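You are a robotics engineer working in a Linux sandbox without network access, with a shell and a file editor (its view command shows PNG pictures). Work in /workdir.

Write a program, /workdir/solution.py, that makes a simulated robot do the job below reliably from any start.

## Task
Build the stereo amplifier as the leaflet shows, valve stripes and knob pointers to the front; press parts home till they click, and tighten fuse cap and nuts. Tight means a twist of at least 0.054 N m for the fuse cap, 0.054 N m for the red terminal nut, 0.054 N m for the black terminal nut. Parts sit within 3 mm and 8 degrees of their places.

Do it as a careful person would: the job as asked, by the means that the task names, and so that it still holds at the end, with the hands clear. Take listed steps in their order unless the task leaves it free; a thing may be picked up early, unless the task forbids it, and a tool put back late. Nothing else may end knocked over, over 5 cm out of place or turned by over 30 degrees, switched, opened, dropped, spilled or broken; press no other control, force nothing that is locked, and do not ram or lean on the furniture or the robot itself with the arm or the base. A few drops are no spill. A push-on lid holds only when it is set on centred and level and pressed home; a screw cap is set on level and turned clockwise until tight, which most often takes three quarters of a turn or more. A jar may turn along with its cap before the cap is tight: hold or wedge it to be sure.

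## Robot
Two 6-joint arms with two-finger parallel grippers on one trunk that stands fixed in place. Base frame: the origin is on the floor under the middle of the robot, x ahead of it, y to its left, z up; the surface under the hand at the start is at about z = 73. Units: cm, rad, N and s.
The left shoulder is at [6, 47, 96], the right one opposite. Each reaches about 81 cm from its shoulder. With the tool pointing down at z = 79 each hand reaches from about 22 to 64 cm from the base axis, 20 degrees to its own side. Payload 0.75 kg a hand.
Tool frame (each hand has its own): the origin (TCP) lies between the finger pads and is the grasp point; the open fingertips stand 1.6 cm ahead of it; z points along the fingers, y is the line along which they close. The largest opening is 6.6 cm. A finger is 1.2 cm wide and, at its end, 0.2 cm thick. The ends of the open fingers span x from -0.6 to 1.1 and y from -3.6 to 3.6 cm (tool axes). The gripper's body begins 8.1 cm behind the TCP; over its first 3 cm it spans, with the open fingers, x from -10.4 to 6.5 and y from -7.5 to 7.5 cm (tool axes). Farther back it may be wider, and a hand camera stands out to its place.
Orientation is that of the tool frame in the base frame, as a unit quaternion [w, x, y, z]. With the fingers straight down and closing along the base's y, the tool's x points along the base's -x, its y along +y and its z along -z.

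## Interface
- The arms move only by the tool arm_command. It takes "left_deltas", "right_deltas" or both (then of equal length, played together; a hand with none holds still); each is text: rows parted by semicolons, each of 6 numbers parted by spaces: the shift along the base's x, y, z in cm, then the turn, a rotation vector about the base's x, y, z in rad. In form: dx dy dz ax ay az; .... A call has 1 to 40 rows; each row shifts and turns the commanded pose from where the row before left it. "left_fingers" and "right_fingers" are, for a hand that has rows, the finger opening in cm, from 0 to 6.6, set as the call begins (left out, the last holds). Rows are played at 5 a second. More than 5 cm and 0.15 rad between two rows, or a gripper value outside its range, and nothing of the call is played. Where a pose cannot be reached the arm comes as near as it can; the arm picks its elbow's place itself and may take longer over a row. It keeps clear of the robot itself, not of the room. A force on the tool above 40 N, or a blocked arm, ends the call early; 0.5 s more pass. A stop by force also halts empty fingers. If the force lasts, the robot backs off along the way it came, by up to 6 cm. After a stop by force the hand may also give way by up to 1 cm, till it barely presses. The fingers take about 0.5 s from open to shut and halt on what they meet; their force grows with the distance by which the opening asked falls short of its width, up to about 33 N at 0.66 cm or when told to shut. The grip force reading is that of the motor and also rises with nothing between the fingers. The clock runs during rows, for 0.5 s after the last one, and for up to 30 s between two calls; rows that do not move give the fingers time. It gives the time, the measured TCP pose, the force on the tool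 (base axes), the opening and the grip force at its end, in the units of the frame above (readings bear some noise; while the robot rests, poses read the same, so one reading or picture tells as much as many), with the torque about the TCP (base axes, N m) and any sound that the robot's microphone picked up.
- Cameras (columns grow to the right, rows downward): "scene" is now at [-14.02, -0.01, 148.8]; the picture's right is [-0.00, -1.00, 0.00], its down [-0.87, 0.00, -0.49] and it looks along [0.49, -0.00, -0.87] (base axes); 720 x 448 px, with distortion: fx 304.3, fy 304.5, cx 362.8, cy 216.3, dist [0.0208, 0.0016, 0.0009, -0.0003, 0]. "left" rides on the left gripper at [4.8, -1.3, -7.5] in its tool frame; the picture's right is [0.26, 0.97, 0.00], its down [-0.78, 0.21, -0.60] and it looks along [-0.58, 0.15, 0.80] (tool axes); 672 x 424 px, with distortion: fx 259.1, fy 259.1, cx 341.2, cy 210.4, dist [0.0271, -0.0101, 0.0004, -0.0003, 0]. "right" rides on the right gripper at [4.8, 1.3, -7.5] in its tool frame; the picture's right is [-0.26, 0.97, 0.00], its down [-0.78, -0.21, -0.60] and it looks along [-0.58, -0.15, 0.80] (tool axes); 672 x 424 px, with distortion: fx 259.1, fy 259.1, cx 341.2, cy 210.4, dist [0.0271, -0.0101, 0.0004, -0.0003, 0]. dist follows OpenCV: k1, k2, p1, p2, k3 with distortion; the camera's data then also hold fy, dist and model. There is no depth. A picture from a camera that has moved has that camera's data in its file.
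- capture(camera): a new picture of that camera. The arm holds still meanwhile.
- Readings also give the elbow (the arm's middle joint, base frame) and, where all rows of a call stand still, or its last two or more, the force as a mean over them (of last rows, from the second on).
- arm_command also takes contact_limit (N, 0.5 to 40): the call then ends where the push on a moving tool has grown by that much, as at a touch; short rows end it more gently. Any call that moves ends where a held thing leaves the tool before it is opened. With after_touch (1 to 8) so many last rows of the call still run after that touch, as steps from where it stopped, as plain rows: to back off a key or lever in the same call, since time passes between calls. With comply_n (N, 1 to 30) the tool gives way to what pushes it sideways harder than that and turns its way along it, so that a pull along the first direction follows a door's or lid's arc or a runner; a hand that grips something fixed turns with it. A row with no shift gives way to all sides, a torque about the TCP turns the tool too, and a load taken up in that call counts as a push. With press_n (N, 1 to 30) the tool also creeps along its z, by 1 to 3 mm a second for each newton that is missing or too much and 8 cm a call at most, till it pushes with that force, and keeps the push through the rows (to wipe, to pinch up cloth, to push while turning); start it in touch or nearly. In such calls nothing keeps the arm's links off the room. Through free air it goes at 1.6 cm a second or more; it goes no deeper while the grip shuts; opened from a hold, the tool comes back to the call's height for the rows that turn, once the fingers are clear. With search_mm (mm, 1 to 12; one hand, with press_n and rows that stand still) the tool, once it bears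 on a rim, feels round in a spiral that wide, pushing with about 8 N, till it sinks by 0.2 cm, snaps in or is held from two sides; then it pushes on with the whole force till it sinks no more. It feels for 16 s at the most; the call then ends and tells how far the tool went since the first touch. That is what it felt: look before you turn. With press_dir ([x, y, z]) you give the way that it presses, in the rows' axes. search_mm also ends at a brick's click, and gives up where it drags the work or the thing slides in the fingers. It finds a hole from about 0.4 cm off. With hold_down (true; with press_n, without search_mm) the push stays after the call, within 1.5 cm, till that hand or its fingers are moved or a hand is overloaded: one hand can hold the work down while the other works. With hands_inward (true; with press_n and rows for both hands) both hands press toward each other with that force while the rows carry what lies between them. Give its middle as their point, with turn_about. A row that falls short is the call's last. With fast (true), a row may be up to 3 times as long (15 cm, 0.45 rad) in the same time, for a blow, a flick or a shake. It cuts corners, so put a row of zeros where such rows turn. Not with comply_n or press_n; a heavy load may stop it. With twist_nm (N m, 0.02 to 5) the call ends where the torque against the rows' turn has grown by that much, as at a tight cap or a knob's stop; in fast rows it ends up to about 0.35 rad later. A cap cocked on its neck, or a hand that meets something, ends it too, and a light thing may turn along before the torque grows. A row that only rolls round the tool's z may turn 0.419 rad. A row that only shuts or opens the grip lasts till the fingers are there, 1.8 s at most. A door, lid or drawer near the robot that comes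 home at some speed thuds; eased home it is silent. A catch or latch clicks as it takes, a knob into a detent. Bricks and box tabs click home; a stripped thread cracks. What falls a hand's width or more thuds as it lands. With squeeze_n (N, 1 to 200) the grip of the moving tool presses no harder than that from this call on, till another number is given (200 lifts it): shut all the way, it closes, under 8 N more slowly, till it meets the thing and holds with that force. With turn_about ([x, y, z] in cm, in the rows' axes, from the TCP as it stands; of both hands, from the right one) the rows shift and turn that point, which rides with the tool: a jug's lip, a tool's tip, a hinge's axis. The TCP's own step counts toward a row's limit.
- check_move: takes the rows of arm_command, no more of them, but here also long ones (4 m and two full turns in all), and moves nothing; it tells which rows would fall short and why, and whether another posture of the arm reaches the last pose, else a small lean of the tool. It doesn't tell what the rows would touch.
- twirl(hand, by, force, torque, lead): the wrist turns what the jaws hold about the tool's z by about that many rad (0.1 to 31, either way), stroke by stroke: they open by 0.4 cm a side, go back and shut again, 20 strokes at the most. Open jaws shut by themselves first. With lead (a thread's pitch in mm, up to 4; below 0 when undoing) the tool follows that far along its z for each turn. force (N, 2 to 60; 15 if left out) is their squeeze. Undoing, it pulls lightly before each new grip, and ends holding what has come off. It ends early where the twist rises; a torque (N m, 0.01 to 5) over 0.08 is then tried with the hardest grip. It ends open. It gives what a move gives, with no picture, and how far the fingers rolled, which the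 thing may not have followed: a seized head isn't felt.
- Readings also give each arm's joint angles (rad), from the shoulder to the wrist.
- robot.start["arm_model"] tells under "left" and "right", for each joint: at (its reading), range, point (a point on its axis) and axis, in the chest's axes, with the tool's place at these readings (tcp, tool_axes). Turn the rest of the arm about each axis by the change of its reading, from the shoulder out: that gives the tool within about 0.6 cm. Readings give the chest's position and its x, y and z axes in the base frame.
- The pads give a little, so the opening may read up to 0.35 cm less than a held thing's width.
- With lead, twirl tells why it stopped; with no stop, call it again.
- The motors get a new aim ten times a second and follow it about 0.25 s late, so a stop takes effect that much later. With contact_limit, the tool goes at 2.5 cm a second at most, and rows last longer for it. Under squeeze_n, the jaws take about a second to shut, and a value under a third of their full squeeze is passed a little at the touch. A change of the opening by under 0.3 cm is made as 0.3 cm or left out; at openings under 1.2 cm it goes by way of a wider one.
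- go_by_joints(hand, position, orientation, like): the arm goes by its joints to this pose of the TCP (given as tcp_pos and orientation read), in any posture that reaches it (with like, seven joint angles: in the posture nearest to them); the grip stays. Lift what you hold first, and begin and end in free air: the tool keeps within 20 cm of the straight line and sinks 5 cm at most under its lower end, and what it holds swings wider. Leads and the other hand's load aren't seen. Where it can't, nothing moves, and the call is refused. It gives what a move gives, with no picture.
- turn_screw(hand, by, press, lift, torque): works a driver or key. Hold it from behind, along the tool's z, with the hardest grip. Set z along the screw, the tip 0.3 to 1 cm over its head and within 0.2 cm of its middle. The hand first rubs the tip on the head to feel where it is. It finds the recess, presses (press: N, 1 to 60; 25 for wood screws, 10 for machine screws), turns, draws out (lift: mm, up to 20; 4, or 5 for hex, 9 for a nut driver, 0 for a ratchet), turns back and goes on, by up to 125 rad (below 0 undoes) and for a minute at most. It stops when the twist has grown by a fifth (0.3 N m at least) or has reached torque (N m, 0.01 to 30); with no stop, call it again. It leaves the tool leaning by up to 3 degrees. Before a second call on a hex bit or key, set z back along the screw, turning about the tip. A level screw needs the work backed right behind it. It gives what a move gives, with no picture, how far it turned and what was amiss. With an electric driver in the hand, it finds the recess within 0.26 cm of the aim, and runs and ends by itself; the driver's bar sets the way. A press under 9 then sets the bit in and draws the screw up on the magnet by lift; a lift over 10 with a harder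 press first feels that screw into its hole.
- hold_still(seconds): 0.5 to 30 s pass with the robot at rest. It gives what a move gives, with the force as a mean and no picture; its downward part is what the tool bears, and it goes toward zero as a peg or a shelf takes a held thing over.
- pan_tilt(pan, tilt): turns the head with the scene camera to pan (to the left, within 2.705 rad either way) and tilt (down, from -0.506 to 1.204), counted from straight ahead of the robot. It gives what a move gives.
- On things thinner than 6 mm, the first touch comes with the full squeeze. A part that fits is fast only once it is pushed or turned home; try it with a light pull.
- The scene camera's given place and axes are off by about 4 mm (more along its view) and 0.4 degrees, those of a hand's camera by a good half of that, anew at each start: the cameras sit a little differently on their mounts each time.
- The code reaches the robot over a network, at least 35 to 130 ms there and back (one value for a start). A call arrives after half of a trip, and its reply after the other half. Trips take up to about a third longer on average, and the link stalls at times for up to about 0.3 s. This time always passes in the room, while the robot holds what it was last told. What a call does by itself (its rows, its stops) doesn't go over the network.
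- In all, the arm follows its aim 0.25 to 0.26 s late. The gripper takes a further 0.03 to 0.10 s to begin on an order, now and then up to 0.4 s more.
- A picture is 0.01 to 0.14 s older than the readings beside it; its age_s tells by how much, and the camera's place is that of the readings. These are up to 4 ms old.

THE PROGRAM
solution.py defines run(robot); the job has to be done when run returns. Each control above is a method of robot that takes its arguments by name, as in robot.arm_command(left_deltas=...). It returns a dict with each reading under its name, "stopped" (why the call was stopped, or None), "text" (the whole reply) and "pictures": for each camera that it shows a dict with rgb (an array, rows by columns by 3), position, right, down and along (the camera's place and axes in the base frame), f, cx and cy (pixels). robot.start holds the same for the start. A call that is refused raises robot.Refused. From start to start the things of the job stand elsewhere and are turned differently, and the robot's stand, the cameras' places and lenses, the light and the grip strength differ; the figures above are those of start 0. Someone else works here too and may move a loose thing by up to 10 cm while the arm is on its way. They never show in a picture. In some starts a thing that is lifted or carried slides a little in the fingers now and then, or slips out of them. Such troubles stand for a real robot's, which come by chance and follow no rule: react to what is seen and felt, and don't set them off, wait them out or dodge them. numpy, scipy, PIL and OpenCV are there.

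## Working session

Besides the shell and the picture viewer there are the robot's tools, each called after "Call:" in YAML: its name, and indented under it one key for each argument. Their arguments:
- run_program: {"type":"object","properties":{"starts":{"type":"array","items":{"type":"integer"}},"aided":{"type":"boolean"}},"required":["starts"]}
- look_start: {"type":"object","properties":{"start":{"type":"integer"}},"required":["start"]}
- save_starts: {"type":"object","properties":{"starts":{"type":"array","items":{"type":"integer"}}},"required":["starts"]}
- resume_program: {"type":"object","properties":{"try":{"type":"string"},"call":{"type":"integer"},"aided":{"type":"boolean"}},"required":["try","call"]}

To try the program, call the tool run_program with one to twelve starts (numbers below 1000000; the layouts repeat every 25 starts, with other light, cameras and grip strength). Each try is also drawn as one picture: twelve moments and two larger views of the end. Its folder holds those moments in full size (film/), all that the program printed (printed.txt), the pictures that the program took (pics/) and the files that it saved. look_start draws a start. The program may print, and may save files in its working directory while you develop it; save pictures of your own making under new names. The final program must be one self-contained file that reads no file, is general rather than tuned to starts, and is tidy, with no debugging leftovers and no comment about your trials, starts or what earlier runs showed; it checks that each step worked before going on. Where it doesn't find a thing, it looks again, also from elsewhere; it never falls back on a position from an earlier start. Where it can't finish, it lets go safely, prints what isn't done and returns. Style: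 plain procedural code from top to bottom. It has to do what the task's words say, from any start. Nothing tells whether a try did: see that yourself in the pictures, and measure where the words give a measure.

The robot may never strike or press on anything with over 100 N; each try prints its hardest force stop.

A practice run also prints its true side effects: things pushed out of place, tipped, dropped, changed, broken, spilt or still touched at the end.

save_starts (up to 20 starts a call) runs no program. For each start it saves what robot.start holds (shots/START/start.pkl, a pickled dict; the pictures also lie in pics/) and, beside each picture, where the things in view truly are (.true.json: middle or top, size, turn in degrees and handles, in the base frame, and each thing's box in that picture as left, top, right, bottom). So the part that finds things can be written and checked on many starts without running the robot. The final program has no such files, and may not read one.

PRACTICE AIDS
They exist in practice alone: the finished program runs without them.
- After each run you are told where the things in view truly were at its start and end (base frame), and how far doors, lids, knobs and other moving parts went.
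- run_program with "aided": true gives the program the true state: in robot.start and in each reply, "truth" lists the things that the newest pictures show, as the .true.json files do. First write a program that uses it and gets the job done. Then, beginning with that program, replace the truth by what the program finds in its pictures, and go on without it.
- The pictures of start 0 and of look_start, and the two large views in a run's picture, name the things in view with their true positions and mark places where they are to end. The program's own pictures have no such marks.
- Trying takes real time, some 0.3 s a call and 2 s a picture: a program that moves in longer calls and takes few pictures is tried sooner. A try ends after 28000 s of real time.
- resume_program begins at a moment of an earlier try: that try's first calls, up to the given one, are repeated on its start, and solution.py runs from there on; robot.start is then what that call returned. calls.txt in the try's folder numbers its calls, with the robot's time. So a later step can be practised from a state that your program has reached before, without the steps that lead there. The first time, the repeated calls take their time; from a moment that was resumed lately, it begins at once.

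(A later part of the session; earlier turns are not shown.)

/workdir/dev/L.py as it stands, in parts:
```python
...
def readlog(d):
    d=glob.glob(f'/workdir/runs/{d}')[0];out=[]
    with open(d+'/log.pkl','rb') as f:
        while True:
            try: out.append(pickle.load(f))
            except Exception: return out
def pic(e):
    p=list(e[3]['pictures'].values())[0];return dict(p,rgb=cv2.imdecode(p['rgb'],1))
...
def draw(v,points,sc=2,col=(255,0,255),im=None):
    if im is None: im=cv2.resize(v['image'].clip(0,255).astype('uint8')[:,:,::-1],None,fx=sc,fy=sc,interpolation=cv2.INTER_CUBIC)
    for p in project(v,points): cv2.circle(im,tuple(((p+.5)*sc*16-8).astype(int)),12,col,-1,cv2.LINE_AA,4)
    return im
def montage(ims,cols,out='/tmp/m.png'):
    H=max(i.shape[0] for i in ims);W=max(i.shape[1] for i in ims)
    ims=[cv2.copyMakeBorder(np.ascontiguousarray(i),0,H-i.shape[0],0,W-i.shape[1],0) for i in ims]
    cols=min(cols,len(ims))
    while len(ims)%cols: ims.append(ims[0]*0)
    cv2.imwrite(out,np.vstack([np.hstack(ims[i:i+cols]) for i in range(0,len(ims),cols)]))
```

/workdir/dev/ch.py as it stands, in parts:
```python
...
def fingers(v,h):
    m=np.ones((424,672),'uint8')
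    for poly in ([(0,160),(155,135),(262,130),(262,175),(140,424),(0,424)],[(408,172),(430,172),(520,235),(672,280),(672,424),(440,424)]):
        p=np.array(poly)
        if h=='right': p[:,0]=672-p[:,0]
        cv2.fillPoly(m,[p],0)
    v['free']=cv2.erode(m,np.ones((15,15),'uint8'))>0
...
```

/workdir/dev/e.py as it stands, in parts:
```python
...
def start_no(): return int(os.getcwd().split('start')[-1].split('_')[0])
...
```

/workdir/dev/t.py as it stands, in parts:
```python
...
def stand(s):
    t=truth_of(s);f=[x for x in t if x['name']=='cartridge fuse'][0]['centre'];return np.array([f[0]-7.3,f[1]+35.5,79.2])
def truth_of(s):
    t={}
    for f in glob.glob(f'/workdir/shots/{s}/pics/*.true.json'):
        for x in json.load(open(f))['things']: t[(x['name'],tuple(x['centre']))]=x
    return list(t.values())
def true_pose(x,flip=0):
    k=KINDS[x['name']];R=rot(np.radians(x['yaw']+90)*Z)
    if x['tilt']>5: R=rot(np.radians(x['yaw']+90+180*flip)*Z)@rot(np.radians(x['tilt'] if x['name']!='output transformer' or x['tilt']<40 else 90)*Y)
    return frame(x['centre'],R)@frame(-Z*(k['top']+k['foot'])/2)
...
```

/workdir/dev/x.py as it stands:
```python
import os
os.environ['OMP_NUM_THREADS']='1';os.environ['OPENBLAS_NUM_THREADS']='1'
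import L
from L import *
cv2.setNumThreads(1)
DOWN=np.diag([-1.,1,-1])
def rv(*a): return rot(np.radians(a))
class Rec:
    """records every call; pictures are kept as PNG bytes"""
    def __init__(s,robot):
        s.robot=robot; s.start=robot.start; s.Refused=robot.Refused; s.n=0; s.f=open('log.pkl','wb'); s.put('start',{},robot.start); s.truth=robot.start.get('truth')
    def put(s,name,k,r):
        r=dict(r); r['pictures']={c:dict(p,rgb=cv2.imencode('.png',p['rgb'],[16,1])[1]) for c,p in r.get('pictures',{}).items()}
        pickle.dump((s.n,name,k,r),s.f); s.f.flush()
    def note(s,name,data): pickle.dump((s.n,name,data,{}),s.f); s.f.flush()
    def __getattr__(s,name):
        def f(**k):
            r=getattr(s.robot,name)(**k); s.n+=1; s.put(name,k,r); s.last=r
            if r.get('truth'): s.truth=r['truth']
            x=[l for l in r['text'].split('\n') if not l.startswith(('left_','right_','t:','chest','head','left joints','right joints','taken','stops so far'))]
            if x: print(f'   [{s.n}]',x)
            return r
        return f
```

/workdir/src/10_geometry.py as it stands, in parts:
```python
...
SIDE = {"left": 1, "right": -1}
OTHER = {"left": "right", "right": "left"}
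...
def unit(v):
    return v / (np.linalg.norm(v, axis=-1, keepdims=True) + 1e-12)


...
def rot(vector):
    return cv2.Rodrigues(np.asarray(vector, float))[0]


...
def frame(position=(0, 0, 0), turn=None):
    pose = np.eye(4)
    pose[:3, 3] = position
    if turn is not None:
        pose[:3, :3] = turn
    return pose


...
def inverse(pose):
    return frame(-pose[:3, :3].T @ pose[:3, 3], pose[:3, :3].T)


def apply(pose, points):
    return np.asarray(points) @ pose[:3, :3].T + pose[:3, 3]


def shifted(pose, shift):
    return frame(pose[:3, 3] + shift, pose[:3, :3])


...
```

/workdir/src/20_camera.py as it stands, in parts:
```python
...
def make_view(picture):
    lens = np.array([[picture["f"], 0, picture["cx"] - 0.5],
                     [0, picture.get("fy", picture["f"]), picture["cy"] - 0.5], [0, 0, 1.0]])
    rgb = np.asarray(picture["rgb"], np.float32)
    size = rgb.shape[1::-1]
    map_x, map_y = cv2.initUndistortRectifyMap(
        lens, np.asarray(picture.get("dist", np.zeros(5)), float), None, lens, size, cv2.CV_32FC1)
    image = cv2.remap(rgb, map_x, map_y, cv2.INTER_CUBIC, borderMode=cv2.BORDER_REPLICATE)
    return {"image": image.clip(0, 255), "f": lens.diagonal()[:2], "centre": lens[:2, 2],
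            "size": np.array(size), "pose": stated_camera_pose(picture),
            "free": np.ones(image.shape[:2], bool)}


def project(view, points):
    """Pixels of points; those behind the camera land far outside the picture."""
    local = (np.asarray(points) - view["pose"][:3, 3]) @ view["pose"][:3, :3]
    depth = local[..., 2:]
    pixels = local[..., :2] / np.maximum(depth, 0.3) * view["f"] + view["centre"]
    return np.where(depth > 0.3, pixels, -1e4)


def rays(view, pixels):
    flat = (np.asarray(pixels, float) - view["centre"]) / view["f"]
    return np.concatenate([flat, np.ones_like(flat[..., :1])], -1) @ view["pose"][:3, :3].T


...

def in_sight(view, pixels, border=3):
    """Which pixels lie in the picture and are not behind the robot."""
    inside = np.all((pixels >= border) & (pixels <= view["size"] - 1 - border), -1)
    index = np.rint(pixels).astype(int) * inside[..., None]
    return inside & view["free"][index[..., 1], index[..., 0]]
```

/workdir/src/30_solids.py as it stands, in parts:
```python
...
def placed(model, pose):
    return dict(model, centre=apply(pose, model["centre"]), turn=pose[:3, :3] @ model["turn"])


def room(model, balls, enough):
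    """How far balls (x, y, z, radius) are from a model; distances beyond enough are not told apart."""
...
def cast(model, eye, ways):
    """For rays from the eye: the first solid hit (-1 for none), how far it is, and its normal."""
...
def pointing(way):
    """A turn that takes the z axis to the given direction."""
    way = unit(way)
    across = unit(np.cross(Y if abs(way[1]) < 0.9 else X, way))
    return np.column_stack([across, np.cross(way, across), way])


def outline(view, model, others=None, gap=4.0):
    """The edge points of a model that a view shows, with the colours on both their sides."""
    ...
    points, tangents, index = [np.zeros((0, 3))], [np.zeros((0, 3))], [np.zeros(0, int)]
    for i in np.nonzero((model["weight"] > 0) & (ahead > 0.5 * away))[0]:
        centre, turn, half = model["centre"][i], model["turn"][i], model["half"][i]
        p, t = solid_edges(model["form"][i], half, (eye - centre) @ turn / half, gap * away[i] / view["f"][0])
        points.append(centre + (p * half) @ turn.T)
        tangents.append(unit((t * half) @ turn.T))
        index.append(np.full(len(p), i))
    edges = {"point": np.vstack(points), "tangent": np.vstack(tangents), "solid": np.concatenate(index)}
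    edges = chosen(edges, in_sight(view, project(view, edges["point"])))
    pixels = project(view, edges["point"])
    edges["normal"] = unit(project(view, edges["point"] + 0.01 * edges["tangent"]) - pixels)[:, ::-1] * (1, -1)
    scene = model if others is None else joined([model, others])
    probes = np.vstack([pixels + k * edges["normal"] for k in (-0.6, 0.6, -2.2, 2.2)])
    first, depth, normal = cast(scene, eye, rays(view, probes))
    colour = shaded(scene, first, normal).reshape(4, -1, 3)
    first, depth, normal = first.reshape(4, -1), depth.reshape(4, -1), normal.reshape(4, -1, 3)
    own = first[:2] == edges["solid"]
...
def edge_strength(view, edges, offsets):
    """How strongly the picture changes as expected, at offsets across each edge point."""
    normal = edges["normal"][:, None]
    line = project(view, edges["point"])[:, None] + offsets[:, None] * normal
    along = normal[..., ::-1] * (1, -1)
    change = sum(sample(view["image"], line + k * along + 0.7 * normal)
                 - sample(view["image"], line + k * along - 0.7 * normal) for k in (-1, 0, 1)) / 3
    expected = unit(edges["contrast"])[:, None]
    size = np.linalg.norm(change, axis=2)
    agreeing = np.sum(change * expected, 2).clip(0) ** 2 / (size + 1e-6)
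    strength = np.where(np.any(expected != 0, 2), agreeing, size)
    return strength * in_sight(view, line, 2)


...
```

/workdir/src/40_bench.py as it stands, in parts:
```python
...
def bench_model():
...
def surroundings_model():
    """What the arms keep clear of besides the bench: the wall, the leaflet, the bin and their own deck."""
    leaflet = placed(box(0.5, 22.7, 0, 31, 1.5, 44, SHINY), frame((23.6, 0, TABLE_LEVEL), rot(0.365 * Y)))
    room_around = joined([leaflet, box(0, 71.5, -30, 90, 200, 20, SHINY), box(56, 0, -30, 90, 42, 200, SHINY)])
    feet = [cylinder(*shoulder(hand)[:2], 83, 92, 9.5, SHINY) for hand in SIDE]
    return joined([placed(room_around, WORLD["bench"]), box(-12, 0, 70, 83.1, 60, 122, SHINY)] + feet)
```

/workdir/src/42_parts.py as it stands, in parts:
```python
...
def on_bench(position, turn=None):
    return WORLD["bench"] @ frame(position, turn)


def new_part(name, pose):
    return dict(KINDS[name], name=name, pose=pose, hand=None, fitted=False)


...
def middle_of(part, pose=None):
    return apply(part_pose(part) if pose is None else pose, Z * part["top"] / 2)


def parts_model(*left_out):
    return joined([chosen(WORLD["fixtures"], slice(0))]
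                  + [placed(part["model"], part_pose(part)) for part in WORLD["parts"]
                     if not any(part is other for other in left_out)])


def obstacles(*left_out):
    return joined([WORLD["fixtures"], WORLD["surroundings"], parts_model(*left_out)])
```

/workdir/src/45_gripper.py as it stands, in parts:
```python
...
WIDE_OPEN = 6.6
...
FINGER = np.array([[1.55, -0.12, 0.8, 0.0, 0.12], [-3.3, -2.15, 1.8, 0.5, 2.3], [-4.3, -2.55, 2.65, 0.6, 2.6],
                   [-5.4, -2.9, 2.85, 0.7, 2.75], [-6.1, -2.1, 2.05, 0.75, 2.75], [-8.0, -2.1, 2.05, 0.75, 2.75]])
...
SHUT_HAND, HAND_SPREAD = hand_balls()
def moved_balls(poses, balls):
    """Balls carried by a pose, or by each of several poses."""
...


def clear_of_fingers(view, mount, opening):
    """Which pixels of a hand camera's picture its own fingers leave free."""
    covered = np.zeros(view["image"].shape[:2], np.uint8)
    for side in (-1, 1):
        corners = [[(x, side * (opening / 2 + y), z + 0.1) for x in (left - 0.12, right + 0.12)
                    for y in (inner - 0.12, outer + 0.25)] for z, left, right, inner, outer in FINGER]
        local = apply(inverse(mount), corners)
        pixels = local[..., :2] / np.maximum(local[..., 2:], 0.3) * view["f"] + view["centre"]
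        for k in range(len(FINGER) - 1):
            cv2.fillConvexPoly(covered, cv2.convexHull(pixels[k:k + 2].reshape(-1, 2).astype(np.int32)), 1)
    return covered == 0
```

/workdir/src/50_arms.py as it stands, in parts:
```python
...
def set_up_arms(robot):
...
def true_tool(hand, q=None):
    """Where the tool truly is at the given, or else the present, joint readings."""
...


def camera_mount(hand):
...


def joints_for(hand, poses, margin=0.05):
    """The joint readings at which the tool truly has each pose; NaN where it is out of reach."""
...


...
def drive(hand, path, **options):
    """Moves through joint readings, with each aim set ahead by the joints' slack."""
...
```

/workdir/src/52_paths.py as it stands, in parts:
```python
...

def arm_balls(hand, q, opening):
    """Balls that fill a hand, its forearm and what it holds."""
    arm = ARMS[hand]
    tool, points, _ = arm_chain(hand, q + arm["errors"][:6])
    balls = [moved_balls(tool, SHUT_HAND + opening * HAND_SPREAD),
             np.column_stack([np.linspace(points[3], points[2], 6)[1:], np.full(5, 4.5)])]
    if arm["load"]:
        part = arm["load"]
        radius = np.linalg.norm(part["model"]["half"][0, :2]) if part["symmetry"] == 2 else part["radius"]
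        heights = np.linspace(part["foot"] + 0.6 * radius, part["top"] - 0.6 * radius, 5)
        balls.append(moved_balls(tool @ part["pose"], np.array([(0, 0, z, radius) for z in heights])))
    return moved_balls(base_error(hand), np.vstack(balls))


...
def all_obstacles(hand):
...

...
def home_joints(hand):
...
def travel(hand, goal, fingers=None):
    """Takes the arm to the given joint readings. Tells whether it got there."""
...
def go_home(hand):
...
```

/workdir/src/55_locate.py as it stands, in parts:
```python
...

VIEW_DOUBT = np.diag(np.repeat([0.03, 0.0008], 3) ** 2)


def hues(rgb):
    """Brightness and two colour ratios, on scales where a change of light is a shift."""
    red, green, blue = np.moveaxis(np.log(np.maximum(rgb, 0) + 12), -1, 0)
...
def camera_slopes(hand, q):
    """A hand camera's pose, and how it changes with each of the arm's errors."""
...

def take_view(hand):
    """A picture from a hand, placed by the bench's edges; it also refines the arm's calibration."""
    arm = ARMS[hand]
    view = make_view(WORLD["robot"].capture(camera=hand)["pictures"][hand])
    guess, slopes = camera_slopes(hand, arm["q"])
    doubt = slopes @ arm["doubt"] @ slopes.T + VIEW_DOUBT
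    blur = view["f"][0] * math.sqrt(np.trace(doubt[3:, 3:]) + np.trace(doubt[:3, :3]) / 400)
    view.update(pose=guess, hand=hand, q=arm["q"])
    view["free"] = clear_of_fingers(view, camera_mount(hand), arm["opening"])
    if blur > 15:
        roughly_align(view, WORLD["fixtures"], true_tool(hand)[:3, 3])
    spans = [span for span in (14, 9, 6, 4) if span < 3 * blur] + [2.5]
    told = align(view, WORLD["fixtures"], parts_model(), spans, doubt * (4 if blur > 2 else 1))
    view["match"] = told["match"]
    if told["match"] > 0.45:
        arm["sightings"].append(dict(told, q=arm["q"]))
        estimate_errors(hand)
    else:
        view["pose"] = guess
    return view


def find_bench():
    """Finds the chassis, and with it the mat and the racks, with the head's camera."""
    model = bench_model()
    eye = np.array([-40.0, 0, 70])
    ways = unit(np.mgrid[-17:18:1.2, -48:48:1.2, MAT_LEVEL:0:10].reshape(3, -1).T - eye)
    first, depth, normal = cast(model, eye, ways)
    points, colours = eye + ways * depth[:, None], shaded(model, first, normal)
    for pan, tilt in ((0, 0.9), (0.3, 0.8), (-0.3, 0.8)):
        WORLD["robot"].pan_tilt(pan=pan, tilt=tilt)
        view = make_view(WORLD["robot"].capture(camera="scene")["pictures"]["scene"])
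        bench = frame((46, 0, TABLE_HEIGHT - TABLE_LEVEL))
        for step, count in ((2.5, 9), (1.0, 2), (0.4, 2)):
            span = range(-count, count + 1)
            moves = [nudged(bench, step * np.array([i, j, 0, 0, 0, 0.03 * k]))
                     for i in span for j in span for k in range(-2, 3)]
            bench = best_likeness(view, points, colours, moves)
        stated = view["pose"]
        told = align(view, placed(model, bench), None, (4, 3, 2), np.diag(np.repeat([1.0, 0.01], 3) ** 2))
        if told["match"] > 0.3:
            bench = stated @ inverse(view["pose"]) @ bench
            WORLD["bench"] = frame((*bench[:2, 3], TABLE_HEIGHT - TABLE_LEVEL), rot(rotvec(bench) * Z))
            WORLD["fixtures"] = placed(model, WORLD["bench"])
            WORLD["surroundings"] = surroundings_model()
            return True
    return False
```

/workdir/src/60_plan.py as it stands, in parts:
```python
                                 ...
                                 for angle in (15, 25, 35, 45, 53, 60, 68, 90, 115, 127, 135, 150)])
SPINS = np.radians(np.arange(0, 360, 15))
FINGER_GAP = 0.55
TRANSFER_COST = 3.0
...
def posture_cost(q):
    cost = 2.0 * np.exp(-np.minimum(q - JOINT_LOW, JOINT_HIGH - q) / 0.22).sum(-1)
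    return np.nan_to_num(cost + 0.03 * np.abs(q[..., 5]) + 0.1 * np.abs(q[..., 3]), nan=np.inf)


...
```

```bash
cd /workdir && python3 - <<'E'
import re
def sub(f,a,b,n=1):
    s=open(f).read();assert a in s,(f,a);open(f,'w').write(s.replace(a,b) if n==0 else s.replace(a,b,n))
sub('src/20_camera.py','"free": np.ones(image.shape[:2], bool)}','"robot depth": np.full(image.shape[:2], 1e4, np.float32)}')
sub('src/20_camera.py','''def in_sight(view, pixels, border=3):
    """Which pixels lie in the picture and are not behind the robot."""''','''def depth_of(view, points):
    return (points - view["pose"][:3, 3]) @ view["pose"][:3, 2]


def in_sight(view, pixels, depth=1e3):
    """Which pixels lie in the picture and are not, at the given depth, behind the robot."""''')
sub('src/20_camera.py','(pixels >= border) & (pixels <= view["size"] - 1 - border)','(pixels >= 3) & (pixels <= view["size"] - 4)')
sub('src/20_camera.py','inside & view["free"][index[..., 1], index[..., 0]]','inside & (view["robot depth"][index[..., 1], index[..., 0]] > depth)')
sub('src/30_solids.py','in_sight(view, project(view, edges["point"]))','in_sight(view, project(view, edges["point"]), depth_of(view, edges["point"]))')
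sub('src/30_solids.py','in_sight(view, line, 2)','in_sight(view, line, depth_of(view, edges["point"])[:, None])')
sub('src/30_solids.py','''    """A turn that takes the z axis to the given direction."""
    way = unit(way)
    across = unit(np.cross(Y if abs(way[1]) < 0.9 else X, way))
    return np.column_stack([across, np.cross(way, across), way])''','''    """A turn that takes the z axis to the given direction, or one for each of several."""
    way = unit(way)
    across = unit(np.cross(np.where(np.abs(way[..., 1:2]) < 0.9, Y, X), way))
    return np.stack([across, np.cross(way, across), way], -1)''')
s=open('src/45_gripper.py').read();s=s[:s.index('def clear_of_fingers')]+'''def finger_pieces(opening):
    """The corners of small blocks that cover both fingers."""
    heights = np.array([1.6, 1.1, 0.6, 0, -0.7, -1.5, -2.4, -3.3, -4.3, -5.4, -6.1, -8])
    left, right, inner, outer = (np.interp(-heights, -FINGER[:, 0], column) for column in FINGER.T[1:])
    across = np.linspace(left - 0.1, right + 0.1, 4)
    return np.array([[(across[i + a, k + b], side * (opening / 2 + y), heights[k + b])
                      for a in (0, 1) for b in (0, 1) for y in (inner[k + b] - 0.08, outer[k + b] + 0.25)]
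                     for i in range(3) for k in range(len(heights) - 1) for side in (-1, 1)])
''';open('src/45_gripper.py','w').write(s)
sub('src/55_locate.py','''    view["free"] = clear_of_fingers(view, camera_mount(hand), arm["opening"])
''','''    mark_robot(view)
''')
sub('src/55_locate.py','''def take_view(hand):''','''def mark_robot(view):
    """Notes where, and how far off, a hand's view shows its own fingers and the other arm."""
    blocks = [apply(true_tool(hand), finger_pieces(arm["opening"])) for hand, arm in ARMS.items()]
    other = OTHER[view["hand"]]
    balls = arm_balls(other, ARMS[other]["q"], ARMS[other]["opening"], loaded=False)
    balls = balls[np.linalg.norm(balls[:, :3] - true_tool(other)[:3, 3], axis=1) > 8.5]
    corners = np.array(list(itertools.product((-0.75, 0.75), repeat=3)))
    blocks = np.vstack(blocks + [balls[:, None, :3] + balls[:, None, 3:] * corners])
    local = apply(inverse(view["pose"]), blocks)
    pixels = (local[..., :2] / np.maximum(local[..., 2:], 0.3) * view["f"] + view["centre"]).astype(np.int32)
    depth = local[..., 2].mean(1)
    for k in np.argsort(-depth)[:np.sum(depth > 0)]:
        cv2.fillConvexPoly(view["robot depth"], cv2.convexHull(pixels[k]), float(depth[k]))


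def take_view(hand):''')
sub('src/52_paths.py','def arm_balls(hand, q, opening):','def arm_balls(hand, q, opening, loaded=True):')
sub('src/52_paths.py','    if arm["load"]:\n        part','    if loaded and arm["load"]:\n        part')
sub('src/55_locate.py','''def find_bench():''','''def eyes_around(target, distances, elevations):
    """Places from which to look at a target."""
    distance, up, around = (a.ravel() for a in np.meshgrid(distances, np.radians(elevations), SPINS))
    return target + (distance * [np.cos(up) * np.cos(around), np.cos(up) * np.sin(around), np.sin(up)]).T


def share_seen(model, points, eyes):
    """For each eye, the share of the points that the model leaves in sight."""
    return np.mean([cast(model, point, eyes - point)[1] > np.linalg.norm(eyes - point, axis=1)
                    for point in points], 0)


def look_from(hand, target, eyes, costs, novelty=0.0):
    """A view of a target from the cheapest of the given places that the hand's camera can get to, or None."""
    arm, mount = ARMS[hand], camera_mount(hand)
    sights = pointing(CLEAR_SIGHTS @ mount[:3, :3].T)
    holds = np.array([[rot(roll * Z) @ sight.T for roll in SPINS[::2]] for sight in sights])
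    tools = np.tile(np.eye(4), (len(eyes),) + holds.shape[:2] + (1, 1))
    tools[..., :3, :3] = pointing(target - eyes)[:, None, None] @ holds
    tools[..., :3, 3] = eyes[:, None, None] - tools[..., :3, :3] @ mount[:3, 3]
    q = joints_for(hand, tools, 0.1)
    costs = costs[:, None, None] + SIGHT_COSTS[:, None] + 0.3 * posture_cost(q) + 0.1 * np.abs(q - arm["q"]).max(-1)
    for told in arm["sightings"] if novelty else []:
        costs += novelty * np.exp(-np.sum(((q - told["q"]) * (2, 2, 2, 1.5, 1.5, 0.6)) ** 2, -1) / 2)
    order = np.argsort(np.nan_to_num(costs, nan=np.inf), axis=None)[:np.isfinite(costs).sum()]
    model, tries = all_obstacles(hand), 0
    for some in np.array_split(order, 1 + len(order) // 200):
        balls = moved_balls(tools.reshape(-1, 4, 4)[some], SHUT_HAND + WIDE_OPEN * HAND_SPREAD)
        for k in some[room(model, balls, 2).min(-1, initial=2) > 1.3][:3]:
            if travel(hand, q.reshape(-1, 6)[k], WIDE_OPEN):
                return take_view(hand)
            tries += 1
        if tries > 8:
            break
    return None


def find_bench():''')
sub('src/55_locate.py','''VIEW_DOUBT = np.diag(np.repeat([0.03, 0.0008], 3) ** 2)
''','''VIEW_DOUBT = np.diag(np.repeat([0.03, 0.0008], 3) ** 2)
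# Lines of sight of a hand's camera that pass its open fingers, and how unwelcome each is.
CLEAR_SIGHTS = np.array([(0, -0.5, 1), (0, -0.25, 1), (0, 0.15, 1)])
SIGHT_COSTS = np.array([0, 0.1, 0.5])
''')
sub('src/60_plan.py','SPINS = np.radians(np.arange(0, 360, 15))\n','')
sub('src/10_geometry.py','JOINT_LOW','SPINS = np.radians(np.arange(0, 360, 15))\nJOINT_LOW')
E
cat > src/57_survey.py <<'E'
def calibrate_arms():
    """Each hand looks at the chassis in many postures, from well above it at first."""
    for hand in SIDE:
        drive(hand, [home_joints(hand)])
    for hand, side in SIDE.items():
        target = on_bench((-1, 7 * side, 0))[:3, 3]
        for distance in (24, 22, 18, 16, 16, 16):
            eyes = eyes_around(target, [distance], (45, 60, 75))
            look_from(hand, target, eyes, np.zeros(len(eyes)), novelty=3)
        go_home(hand)


def survey_views(distance, elevations):
    views = []
    for hand, side in SIDE.items():
        for x, y in ((-16, 8), (-16, 26), (-16, 43), (-2, 44), (13, 42), (11, 24), (-3, 26)):
            target = on_bench((x, y * side, MAT_LEVEL))[:3, 3]
            eyes = eyes_around(target, [distance], elevations)
            views.append(look_from(hand, target, eyes, -3 * eyes[:, 2] / distance, novelty=0.5))
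        go_home(hand)
    return [view for view in views if view]
E
cat > dev/sub.py <<'E'
def sub(f,a,b,n=1):
    f='/workdir/src/'+f if '/' not in f else f
    import glob;f=glob.glob(f+'*')[0]
    s=open(f).read();assert a in s,(f,a);open(f,'w').write(s.replace(a,b) if n==0 else s.replace(a,b,n))
def fn(f,name,text):
    """replaces a whole function"""
    import glob,re;f=glob.glob('/workdir/src/'+f+'*')[0];s=open(f).read()
    i=s.index('def '+name+'(');m=re.search(r'\n\n\n\S',s[i:]);j=i+m.start()+3 if m else len(s)
    open(f,'w').write((s[:i]+(text.strip('\n')+'\n\n\n' if text else '')+s[j:]).rstrip('\n')+'\n')
E
cat >> dev/x.py <<'E'
_take=L.take_view
def take_view(h):
    v=_take(h);R=WORLD['robot'];v['n']=R.n
    R.note('v',dict(pose=v['pose'],hand=h,match=v['match'],bench=WORLD['bench'],arms={k:{x:a[x] for x in ('q','opening','errors','stated mount')} for k,a in ARMS.items()},
        parts=[(p['name'],p['pose'],p['hand'],p['fitted']) for p in WORLD['parts']]))
    return v
L.take_view=take_view
E
cat >> dev/L.py <<'E'
def restore(d):
    WORLD['bench']=d['bench'];WORLD['fixtures']=placed(bench_model(),d['bench']);WORLD['surroundings']=surroundings_model()
    for h in SIDE: ARMS[h]=dict(d['arms'][h],load=None)
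    WORLD['parts']=[dict(new_part(n,p),hand=h,fitted=f) for n,p,h,f in d['parts']]
    for p in WORLD['parts']:
        if p['hand']: ARMS[p['hand']]['load']=p
def views_of(run,want=None):
    """{call number: view}; restores the world of the last one"""
    log=readlog(run);out={}
    for a,e in zip(log,log[1:]):
        if e[1]=='v' and (want is None or e[0] in want):
            v=make_view(pic(a));d=e[2];restore(d);h=d['hand']
            v.update(hand=h,pose=camera_slopes(h,ARMS[h]['q'])[0]);mark_robot(v)
            v.update(pose=d['pose'],match=d['match'],state=d,n=e[0],truth=a[3].get('truth'),q=ARMS[h]['q']);out[e[0]]=v
    return out
def crop(v,c,r,size=300,points=None,gain=1,label=None,up=Z):
    """an upright, centred crop of radius r cm round the point c"""
    eye=v['pose'][:3,3];z=unit(c-eye);x=unit(np.cross(z,up));d=np.linalg.norm(c-eye)
    w=dict(pose=frame(eye,np.c_[x,np.cross(z,x),z]),f=np.ones(2)*size/2/r*d,centre=np.ones(2)*(size-1)/2)
    g=np.mgrid[:size,:size].T.astype(float);m=project(v,eye+10*rays(w,g)).astype('f4')
    im=cv2.remap(v['image'],m,None,cv2.INTER_CUBIC).clip(0,255)
    im=np.ascontiguousarray((255*(im/255)**(1/gain)).astype('uint8')[:,:,::-1])
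    for P,col in zip(points or [],((255,0,255),(0,255,0),(0,255,255))):
        for p in project(w,P): cv2.circle(im,tuple((p*16).astype(int)),8,col,-1,cv2.LINE_AA,4)
    cv2.putText(im,str(v.get('n','') if label is None else label),(2,12),0,.4,(0,255,255));return im
E
cat > solution.py <<'E'
import sys; sys.path.insert(0,'/workdir/dev')
from e import *
def run(robot):
    sys.stdout=open('out.txt','w',1)
    R=Rec(robot); set_up_arms(R); s=start_no(); find_bench(); off=WORLD['bench'][:3,3]-stand(s);print(off)
    WORLD['parts']=[new_part(x['name'],shifted(true_pose(x),off)) for x in truth_of(s)]
    t=time.process_time();calibrate_arms();print('cal',R.n,time.process_time()-t)
    survey_views(22,(45,60,75,88));print('survey',R.n,time.process_time()-t)
    for h in SIDE: print(h,len(ARMS[h]['sightings']),ARMS[h]['errors'],np.sqrt(ARMS[h]['doubt'].diagonal()))
    for e in readlog(os.path.basename(os.getcwd())):
        for x in e[3].get('truth') or []:
            if x['name'] in KINDS and not any(p['name']==x['name'] for p in WORLD['parts']):
                WORLD['parts'].append(new_part(x['name'],shifted(true_pose(x),off)));print(x)
    if s not in (4,12,19,0): return
    for p in sorted(WORLD['parts'],key=lambda p:-p['pose'][1,3]):
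        c=middle_of(p);h='left' if c[1]>0 else 'right';go_home(OTHER[h])
        eyes=eyes_around(c,(10,12,14),(20,35,50,80));cost=np.linalg.norm(eyes-c,axis=1)/3+unit(eyes-c)[:,2]+3*(1-share_seen(obstacles(p),[c,c-Z*p['radius']*.7],eyes));ns=[]
        for k in range(4):
            v=look_from(h,c,eyes,cost)
            if v: cost=cost+5*np.exp(-np.sum((unit(eyes-c)-unit(v['pose'][:3,3]-c))**2,1)*1.5);ns.append(v['n'])
        print(p['name'],ns);R.note('close',dict(name=p['name'],pose=p['pose'],views=ns))
    print('end',R.n,time.process_time()-t)
E
python3 -c "
import sys; sys.path.insert(0,'/workdir/dev')
from e import *"
```

```text
(no output)
```

Call:
run_program:
  starts: [4,12,19,0]
  aided: true

```text
start 4: the program ran to its end; ended at 606 s after 216 calls; force stops 0; side effects: none; picture: runs/010_start4/film.png
truly, at the start (base frame, cm): cartridge fuse middle [55.7, -35.5, 75.6], turned -90.0 degrees; output valve middle [55.7, 39.0, 78.9], turned -115.0 degrees; rectifier valve middle [55.7, 24.0, 79.4], turned -70.0 degrees; output valve middle [55.7, 31.5, 78.9], turned -55.0 degrees; small driver valve middle [55.7, -23.0, 77.3], turned -75.0 degrees; valve shield middle [34.8, -9.9, 75.4], turned -137.0 degrees; smoothing capacitor middle [35.4, 4.4, 75.5], turned 72.0 degrees; output transformer middle [46.5, 44.5, 76.6], turned 90.0 degrees; pointer knob middle [36.6, 32.0, 75.0], turned 175.0 degrees; small driver valve middle [55.7, -29.5, 77.3], turned -120.0 degrees; valve shield middle [35.2, -19.5, 75.4], turned -57.0 degrees; smoothing capacitor middle [44.9, 22.1, 75.5], turned -69.0 degrees; output transformer middle [64.4, -40.7, 76.3], turned 0.0 degrees; pointer knob middle [37.7, 25.5, 75.0], turned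 -145.0 degrees; red terminal nut middle [51.4, -34.0, 74.8], turned 66.0 degrees; black terminal nut middle [34.0, -48.1, 73.8], turned 135.0 degrees
truly, at the end (base frame, cm): output valve middle [55.7, 39.0, 78.9], turned -115.0 degrees; rectifier valve middle [55.7, 24.0, 79.4], turned -70.0 degrees; output valve middle [55.7, 31.5, 78.9], turned -55.0 degrees; small driver valve middle [55.7, -23.0, 77.3], turned -75.0 degrees; valve shield middle [34.8, -9.9, 75.4], turned -137.0 degrees; smoothing capacitor middle [35.4, 4.4, 75.5], turned 72.0 degrees; output transformer middle [46.5, 44.5, 76.6], turned 90.0 degrees; pointer knob middle [36.6, 32.0, 75.0], turned 175.0 degrees; small driver valve middle [55.7, -29.5, 77.3], turned -120.0 degrees; valve shield middle [35.2, -19.5, 75.4], turned -57.0 degrees; smoothing capacitor middle [44.9, 22.1, 75.5], turned -69.0 degrees; output transformer middle [64.4, -40.7, 76.3], turned 0.0 degrees; pointer knob middle [37.7, 25.5, 75.0], turned -145.0 degrees; red terminal nut middle [51.4, -34.0, 74.8], turned 66.0 degrees; black terminal nut middle [34.0, -48.1, 73.8], turned 135.0 degrees; fuse cap middle [51.1, -28.1, 75.0], turned 83.0 degrees

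start 12: the program ran to its end; ended at 632 s after 214 calls; force stops 0; side effects: none; picture: runs/010_start12/film.png
truly, at the start (base frame, cm): cartridge fuse middle [60.7, -35.5, 75.6], turned -90.0 degrees; output valve middle [60.7, 39.0, 78.9], turned -115.0 degrees; rectifier valve middle [60.7, 24.0, 79.4], turned -70.0 degrees; output valve middle [60.7, 31.5, 78.9], turned -55.0 degrees; small driver valve middle [60.7, -23.0, 77.3], turned -75.0 degrees; valve shield middle [39.3, -4.3, 75.4], turned -94.0 degrees; smoothing capacitor middle [44.0, 20.1, 75.5], turned 16.0 degrees; output transformer middle [40.8, 41.4, 76.6], turned 38.0 degrees; pointer knob middle [42.7, 33.5, 75.0], turned -50.0 degrees; small driver valve middle [60.7, -29.5, 77.3], turned -120.0 degrees; valve shield middle [56.3, -33.3, 75.4], turned 22.0 degrees; smoothing capacitor middle [51.7, 22.5, 76.9], turned -90.0 degrees; output transformer middle [58.9, -47.6, 76.0], turned -101.0 degrees; pointer knob middle [42.7, 25.5, 75.0], turned -145.0 degrees; red terminal nut middle [39.8, -29.9, 74.8], turned 159.0 degrees; black terminal nut middle [35.7, -42.2, 74.8], turned 112.0 degrees
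truly, at the end (base frame, cm): output valve middle [60.7, 39.0, 78.9], turned -115.0 degrees; rectifier valve middle [60.7, 24.0, 79.4], turned -70.0 degrees; output valve middle [60.7, 31.5, 78.9], turned -55.0 degrees; small driver valve middle [60.7, -23.0, 77.3], turned -75.0 degrees; valve shield middle [39.3, -4.7, 75.4], turned -91.0 degrees; smoothing capacitor middle [44.3, 20.2, 75.5], turned 16.0 degrees; output transformer middle [40.8, 41.4, 76.6], turned 38.0 degrees; pointer knob middle [46.6, 32.7, 75.0], turned -52.0 degrees; small driver valve middle [60.7, -29.5, 77.3], turned -120.0 degrees; valve shield middle [56.3, -33.3, 75.4], turned 22.0 degrees; smoothing capacitor middle [51.7, 22.5, 76.9], turned -90.0 degrees; output transformer middle [58.9, -47.6, 76.0], turned -101.0 degrees; pointer knob middle [42.7, 25.5, 75.0], turned -145.0 degrees; red terminal nut middle [39.8, -29.9, 74.8], turned 159.0 degrees; black terminal nut middle [35.7, -42.2, 74.8], turned 112.0 degrees; fuse cap middle [44.0, -20.7, 75.0], turned 162.0 degrees

start 19: the program ran to its end; ended at 631 s after 216 calls; force stops 0; side effects: none; picture: runs/010_start19/film.png
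truly, at the start (base frame, cm): cartridge fuse middle [55.7, -35.5, 75.6], turned -90.0 degrees; output valve middle [55.7, 39.0, 78.9], turned -115.0 degrees; rectifier valve middle [55.7, 24.0, 79.4], turned -70.0 degrees; output valve middle [55.7, 31.5, 78.9], turned -55.0 degrees; small driver valve middle [55.7, -23.0, 77.3], turned -75.0 degrees; valve shield middle [42.1, -35.1, 75.4], turned 15.0 degrees; smoothing capacitor middle [35.4, -0.2, 75.5], turned -61.0 degrees; output transformer middle [43.7, 43.3, 76.6], turned 90.0 degrees; pointer knob middle [37.7, 33.5, 75.0], turned -50.0 degrees; small driver valve middle [55.7, -29.5, 77.3], turned -120.0 degrees; valve shield middle [50.2, -31.6, 75.4], turned -72.0 degrees; smoothing capacitor middle [34.7, 12.3, 75.5], turned -14.0 degrees; output transformer middle [43.9, -47.3, 76.1], turned -53.0 degrees; pointer knob middle [37.7, 25.5, 75.0], turned -145.0 degrees; red terminal nut middle [50.4, -36.0, 74.8], turned 150.0 degrees; black terminal nut middle [30.0, -25.1, 74.8], turned 156.0 degrees
truly, at the end (base frame, cm): output valve middle [55.7, 39.0, 78.9], turned -115.0 degrees; rectifier valve middle [55.7, 24.0, 79.4], turned -70.0 degrees; output valve middle [55.7, 31.5, 78.9], turned -55.0 degrees; small driver valve middle [55.7, -23.0, 77.3], turned -75.0 degrees; valve shield middle [42.1, -35.1, 75.4], turned 15.0 degrees; smoothing capacitor middle [35.4, -0.2, 75.5], turned -61.0 degrees; output transformer middle [43.7, 43.3, 76.6], turned 90.0 degrees; pointer knob middle [37.7, 33.5, 75.0], turned -50.0 degrees; small driver valve middle [55.7, -29.5, 77.3], turned -120.0 degrees; valve shield middle [50.2, -31.6, 75.4], turned -72.0 degrees; smoothing capacitor middle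 [34.7, 12.3, 75.5], turned -14.0 degrees; output transformer middle [43.9, -47.3, 76.1], turned -53.0 degrees; pointer knob middle [37.7, 25.5, 75.0], turned -145.0 degrees; red terminal nut middle [50.4, -36.0, 74.8], turned 150.0 degrees; black terminal nut middle [30.0, -25.1, 74.8], turned 156.0 degrees; fuse cap middle [49.5, -20.5, 75.0], turned 52.0 degrees

start 0: the program ran to its end; ended at 604 s after 214 calls; force stops 0; side effects: none; picture: runs/010_start0/film.png
truly, at the start (base frame, cm): cartridge fuse middle [45.7, -25.5, 75.6], turned -90.0 degrees; output valve middle [45.7, 49.0, 78.9], turned -115.0 degrees; rectifier valve middle [45.7, 34.0, 79.4], turned -70.0 degrees; output valve middle [45.7, 41.5, 78.9], turned -55.0 degrees; small driver valve middle [46.3, -8.9, 75.0], turned -94.0 degrees; valve shield middle [30.7, -9.1, 75.4], turned 85.0 degrees; smoothing capacitor middle [34.8, 33.1, 75.5], turned -105.0 degrees; output transformer middle [32.0, 53.2, 76.6], turned 86.0 degrees; pointer knob middle [27.7, 43.5, 75.0], turned -50.0 degrees; small driver valve middle [45.7, -19.5, 77.3], turned -120.0 degrees; valve shield middle [24.5, -15.9, 75.4], turned -178.0 degrees; smoothing capacitor middle [24.8, 21.7, 75.5], turned 51.0 degrees; output transformer middle [55.9, -29.9, 76.0], turned -7.0 degrees; pointer knob middle [27.7, 35.5, 75.0], turned -145.0 degrees; red terminal nut middle [24.2, -10.8, 74.8], turned -72.0 degrees; fuse cap middle [24.0, -6.5, 75.0], turned 162.0 degrees
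truly, at the end (base frame, cm): output valve middle [45.7, 49.0, 78.9], turned -115.0 degrees; rectifier valve middle [45.7, 34.0, 79.4], turned -70.0 degrees; output valve middle [45.7, 41.5, 78.9], turned -55.0 degrees; small driver valve middle [46.3, -8.9, 75.0], turned -94.0 degrees; valve shield middle [30.7, -9.1, 75.4], turned 85.0 degrees; smoothing capacitor middle [34.8, 33.1, 75.5], turned -105.0 degrees; output transformer middle [32.0, 53.2, 76.6], turned 87.0 degrees; pointer knob middle [27.7, 43.5, 75.0], turned -50.0 degrees; small driver valve middle [45.7, -19.5, 77.3], turned -120.0 degrees; valve shield middle [24.5, -15.9, 75.4], turned -178.0 degrees; smoothing capacitor middle [24.8, 21.7, 75.5], turned 51.0 degrees; output transformer middle [55.9, -29.9, 76.0], turned -7.0 degrees; pointer knob middle [27.6, 27.3, 75.0], turned -100.0 degrees; red terminal nut middle [24.2, -10.8, 74.8], turned -72.0 degrees; black terminal nut middle [20.7, -14.6, 74.8], turned 162.0 degrees; fuse cap middle [24.0, -6.5, 75.0], turned 162.0 degrees
```

```bash
cd /workdir; cat runs/010_start12/out.txt | cut -c1-260; grep -h -E "^(cal|survey|end|\{)" runs/010_start{0,4,19}/out.txt | cut -c1-220; cat > /tmp/k.py <<'E'
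import sys; sys.path.insert(0,'/workdir/dev')
from L import *
V=views_of('010_start12');print([(n,round(v['match'],2)) for n,v in V.items()])
vs=list(V.values())[19:26]
montage([cv2.resize(v['image'].astype('uint8')[::-1,::-1,::-1],None,fx=.75,fy=.75,interpolation=cv2.INTER_AREA) for v in vs[1:]],3)
E
python3 /tmp/k.py | sed 's/np.float64//g'
```

```text
[-0.595 -0.311  0.   ]
cal 33 4.281201632999999
survey 63 5.983984927
left 10 [ 0.016  0.002 -0.002 -0.106 -0.063 -0.026 -0.148 -0.086  0.214  0.002 -0.006  0.    -2.103 -1.082 -0.223  0.002 -0.004 -0.011] [0.009 0.002 0.001 0.001 0.001 0.004 0.017 0.024 0.031 0.001 0.001 0.004 0.038 0.041 0.052 0.001 0.002 0.009]
right 13 [ 0.005 -0.001 -0.001 -0.017  0.004 -0.018  0.05   0.043 -0.099  0.001  0.001 -0.    -0.395 -0.373 -0.094 -0.     0.002  0.003] [0.009 0.002 0.001 0.001 0.001 0.004 0.016 0.024 0.028 0.001 0.001 0.004 0.032 0.032 0.05  0.001 0.001 0.009]
{'name': 'fuse cap', 'centre': [44.0, -20.7, 75.0], 'size': [2.0, 2.0, 2.5], 'yaw': 162.0, 'tilt': 89, 'foot_top_z': [74.0, 76.0]}
output transformer [65, 67, 69, 72]
output valve [75, 77, 79, 81]
pointer knob [83, 86, 89, 91]
output valve [93, 95, 97, 99]
pointer knob [101, 103, 106, 108]
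rectifier valve [110, 112, 114, 116]
smoothing capacitor [118, 121, 123, 125]
smoothing capacitor [127, 129, 131, 133]
valve shield [136, 138, 141, 143]
fuse cap [145, 147, 149, 152]
small driver valve [154, 156, 158, 160]
small driver valve [162, 165, 168, 170]
red terminal nut [172, 174, 176, 178]
cartridge fuse [180, 182, 184, 186]
valve shield [188, 191, 193, 195]
black terminal nut [197, 199, 202, 205]
output transformer [207, 210, 212, 214]
end 214 25.492433730000002
cal 31 4.473206895000001
survey 61 6.319709963000001
{'name': 'black terminal nut', 'centre': [20.7, -14.6, 74.8], 'size': [1.8, 1.8, 1.6], 'yaw': 162.0, 'tilt': 0, 'foot_top_z': [74.0, 75.6]}
{'name': 'pilot lamp jewel', 'centre': [22.2, -23.9, 74.9], 'size': [1.8, 1.8, 2.2], 'yaw': -17.0, 'tilt': 90, 'foot_top_z': [73.8, 75.9]}
end 214 26.775597123999997
cal 32 4.224937939
survey 62 6.005536791000001
{'name': 'fuse cap', 'centre': [51.1, -28.1, 75.0], 'size': [2.0, 2.0, 2.5], 'yaw': 83.0, 'tilt': 89, 'foot_top_z': [74.0, 76.0]}
end 216 25.333637356
cal 32 4.332504064999999
survey 62 6.3991912189999995
{'name': 'fuse cap', 'centre': [49.5, -20.5, 75.0], 'size': [2.0, 2.0, 2.5], 'yaw': 52.0, 'tilt': 89, 'foot_top_z': [74.0, 76.0]}
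end 216 27.119213703
[(6, (0.79)), (8, (0.68)), (11, (0.68)), (13, (0.72)), (16, (0.73)), (18, (0.7)), (21, (0.81)), (23, (0.73)), (26, (0.6)), (28, (0.7)), (30, (0.69)), (32, (0.74)), (35, (0.48)), (37, (0.21)), (39, (0.17)), (41, (0.15)), (43, (0.47)), (45, (0.7)), (47, (0.65)), (50, (0.5)), (52, (0.62)), (54, (0.54)), (56, (0.68)), (58, (0.67)), (60, (0.81)), (62, (0.6)), (65, (0.68)), (67, (0.58)), (69, (0.08)), (72, (0.28)), (75, (0.54)), (77, (0.34)), (79, (0.65)), (81, (0.58)), (83, (0.58)), (86, (0.51)), (89, (0.46)), (91, (0.36)), (93, (0.66)), (95, (0.58)), (97, (0.7)), (99, (0.14)), (101, (0.52)), (103, (0.56)), (106, (0.57)), (108, (0.64)), (110, (0.67)), (112, (0.61)), (114, (0.49)), (116, (0.6)), (118, (0.74)), (121, (0.57)), (123, (0.65)), (125, (0.7)), (127, (0.56)), (129, (0.58)), (131, (0.63)), (133, (0.65)), (136, (0.65)), (138, (0.74)), (141, (0.73)), (143, (0.71)), (145, (0.61)), (147, (0.64)), (149, (0.62)), (152, (0.71)), (154, (0.71)), (156, (0.66)), (158, (0.75)), (160, (0.74)), (162, (0.76)), (165, (0.81)), (168, (0.74)), (170, (0.63)), (172, (0.65)), (174, (0.73)), (176, (0.58)), (178, (0.6)), (180, (0.6)), (182, (0.83)), (184, (0.67)), (186, (0.68)), (188, (0.53)), (191, (0.75)), (193, (0.61)), (195, (0.64)), (197, (0.71)), (199, (0.0)), (202, (0.27)), (205, (0.64)), (207, (0.0)), (210, (0.14)), (212, (0.72)), (214, (0.47))]
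```

View /tmp/m.png

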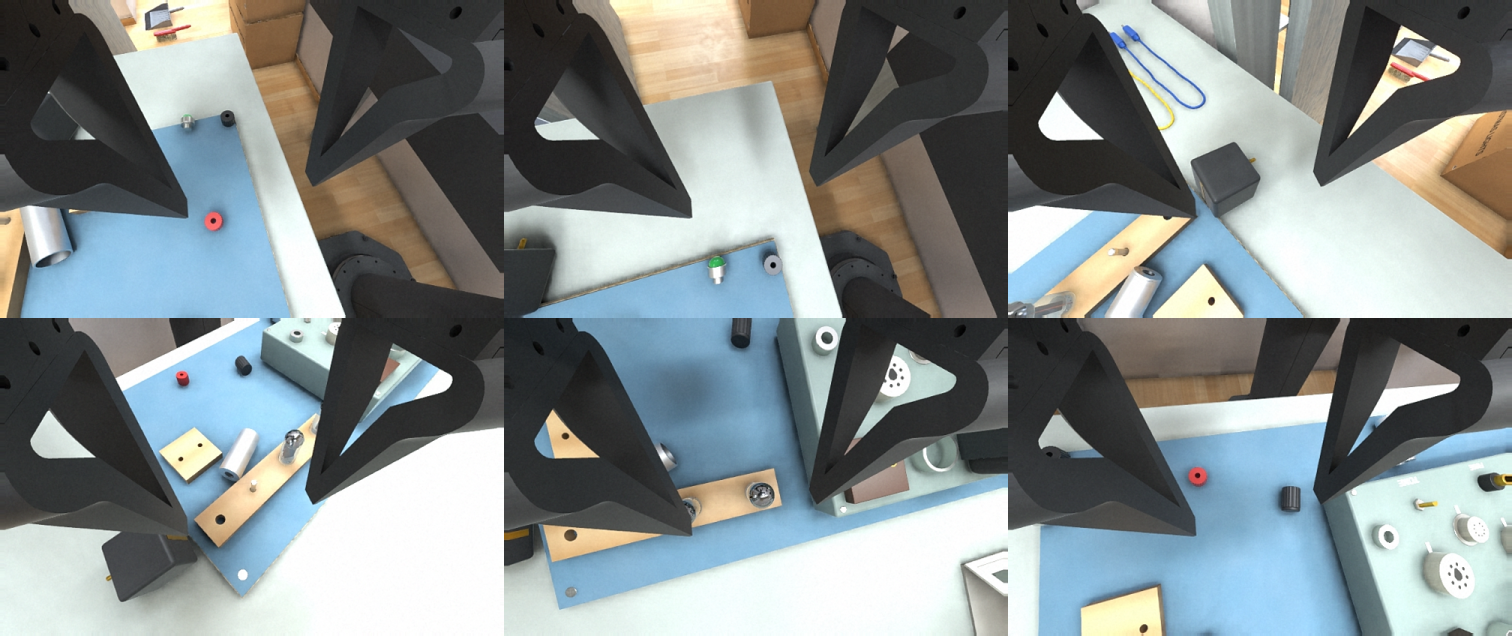

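```bash
cd /workdir && cat > /tmp/k.py <<'E'
import sys; sys.path.insert(0,'/workdir/dev')
from L import *
V=views_of('010_start12',(35,37,39,41,72,99))
ims=[]
for v in V.values():
    restore(v['state']);ims.append(draw(v,outline(v,WORLD['fixtures'],parts_model())['point'],.75)[::-1,::-1])
montage(ims,3)
E
python3 /tmp/k.py
```

```text
(no output)
```

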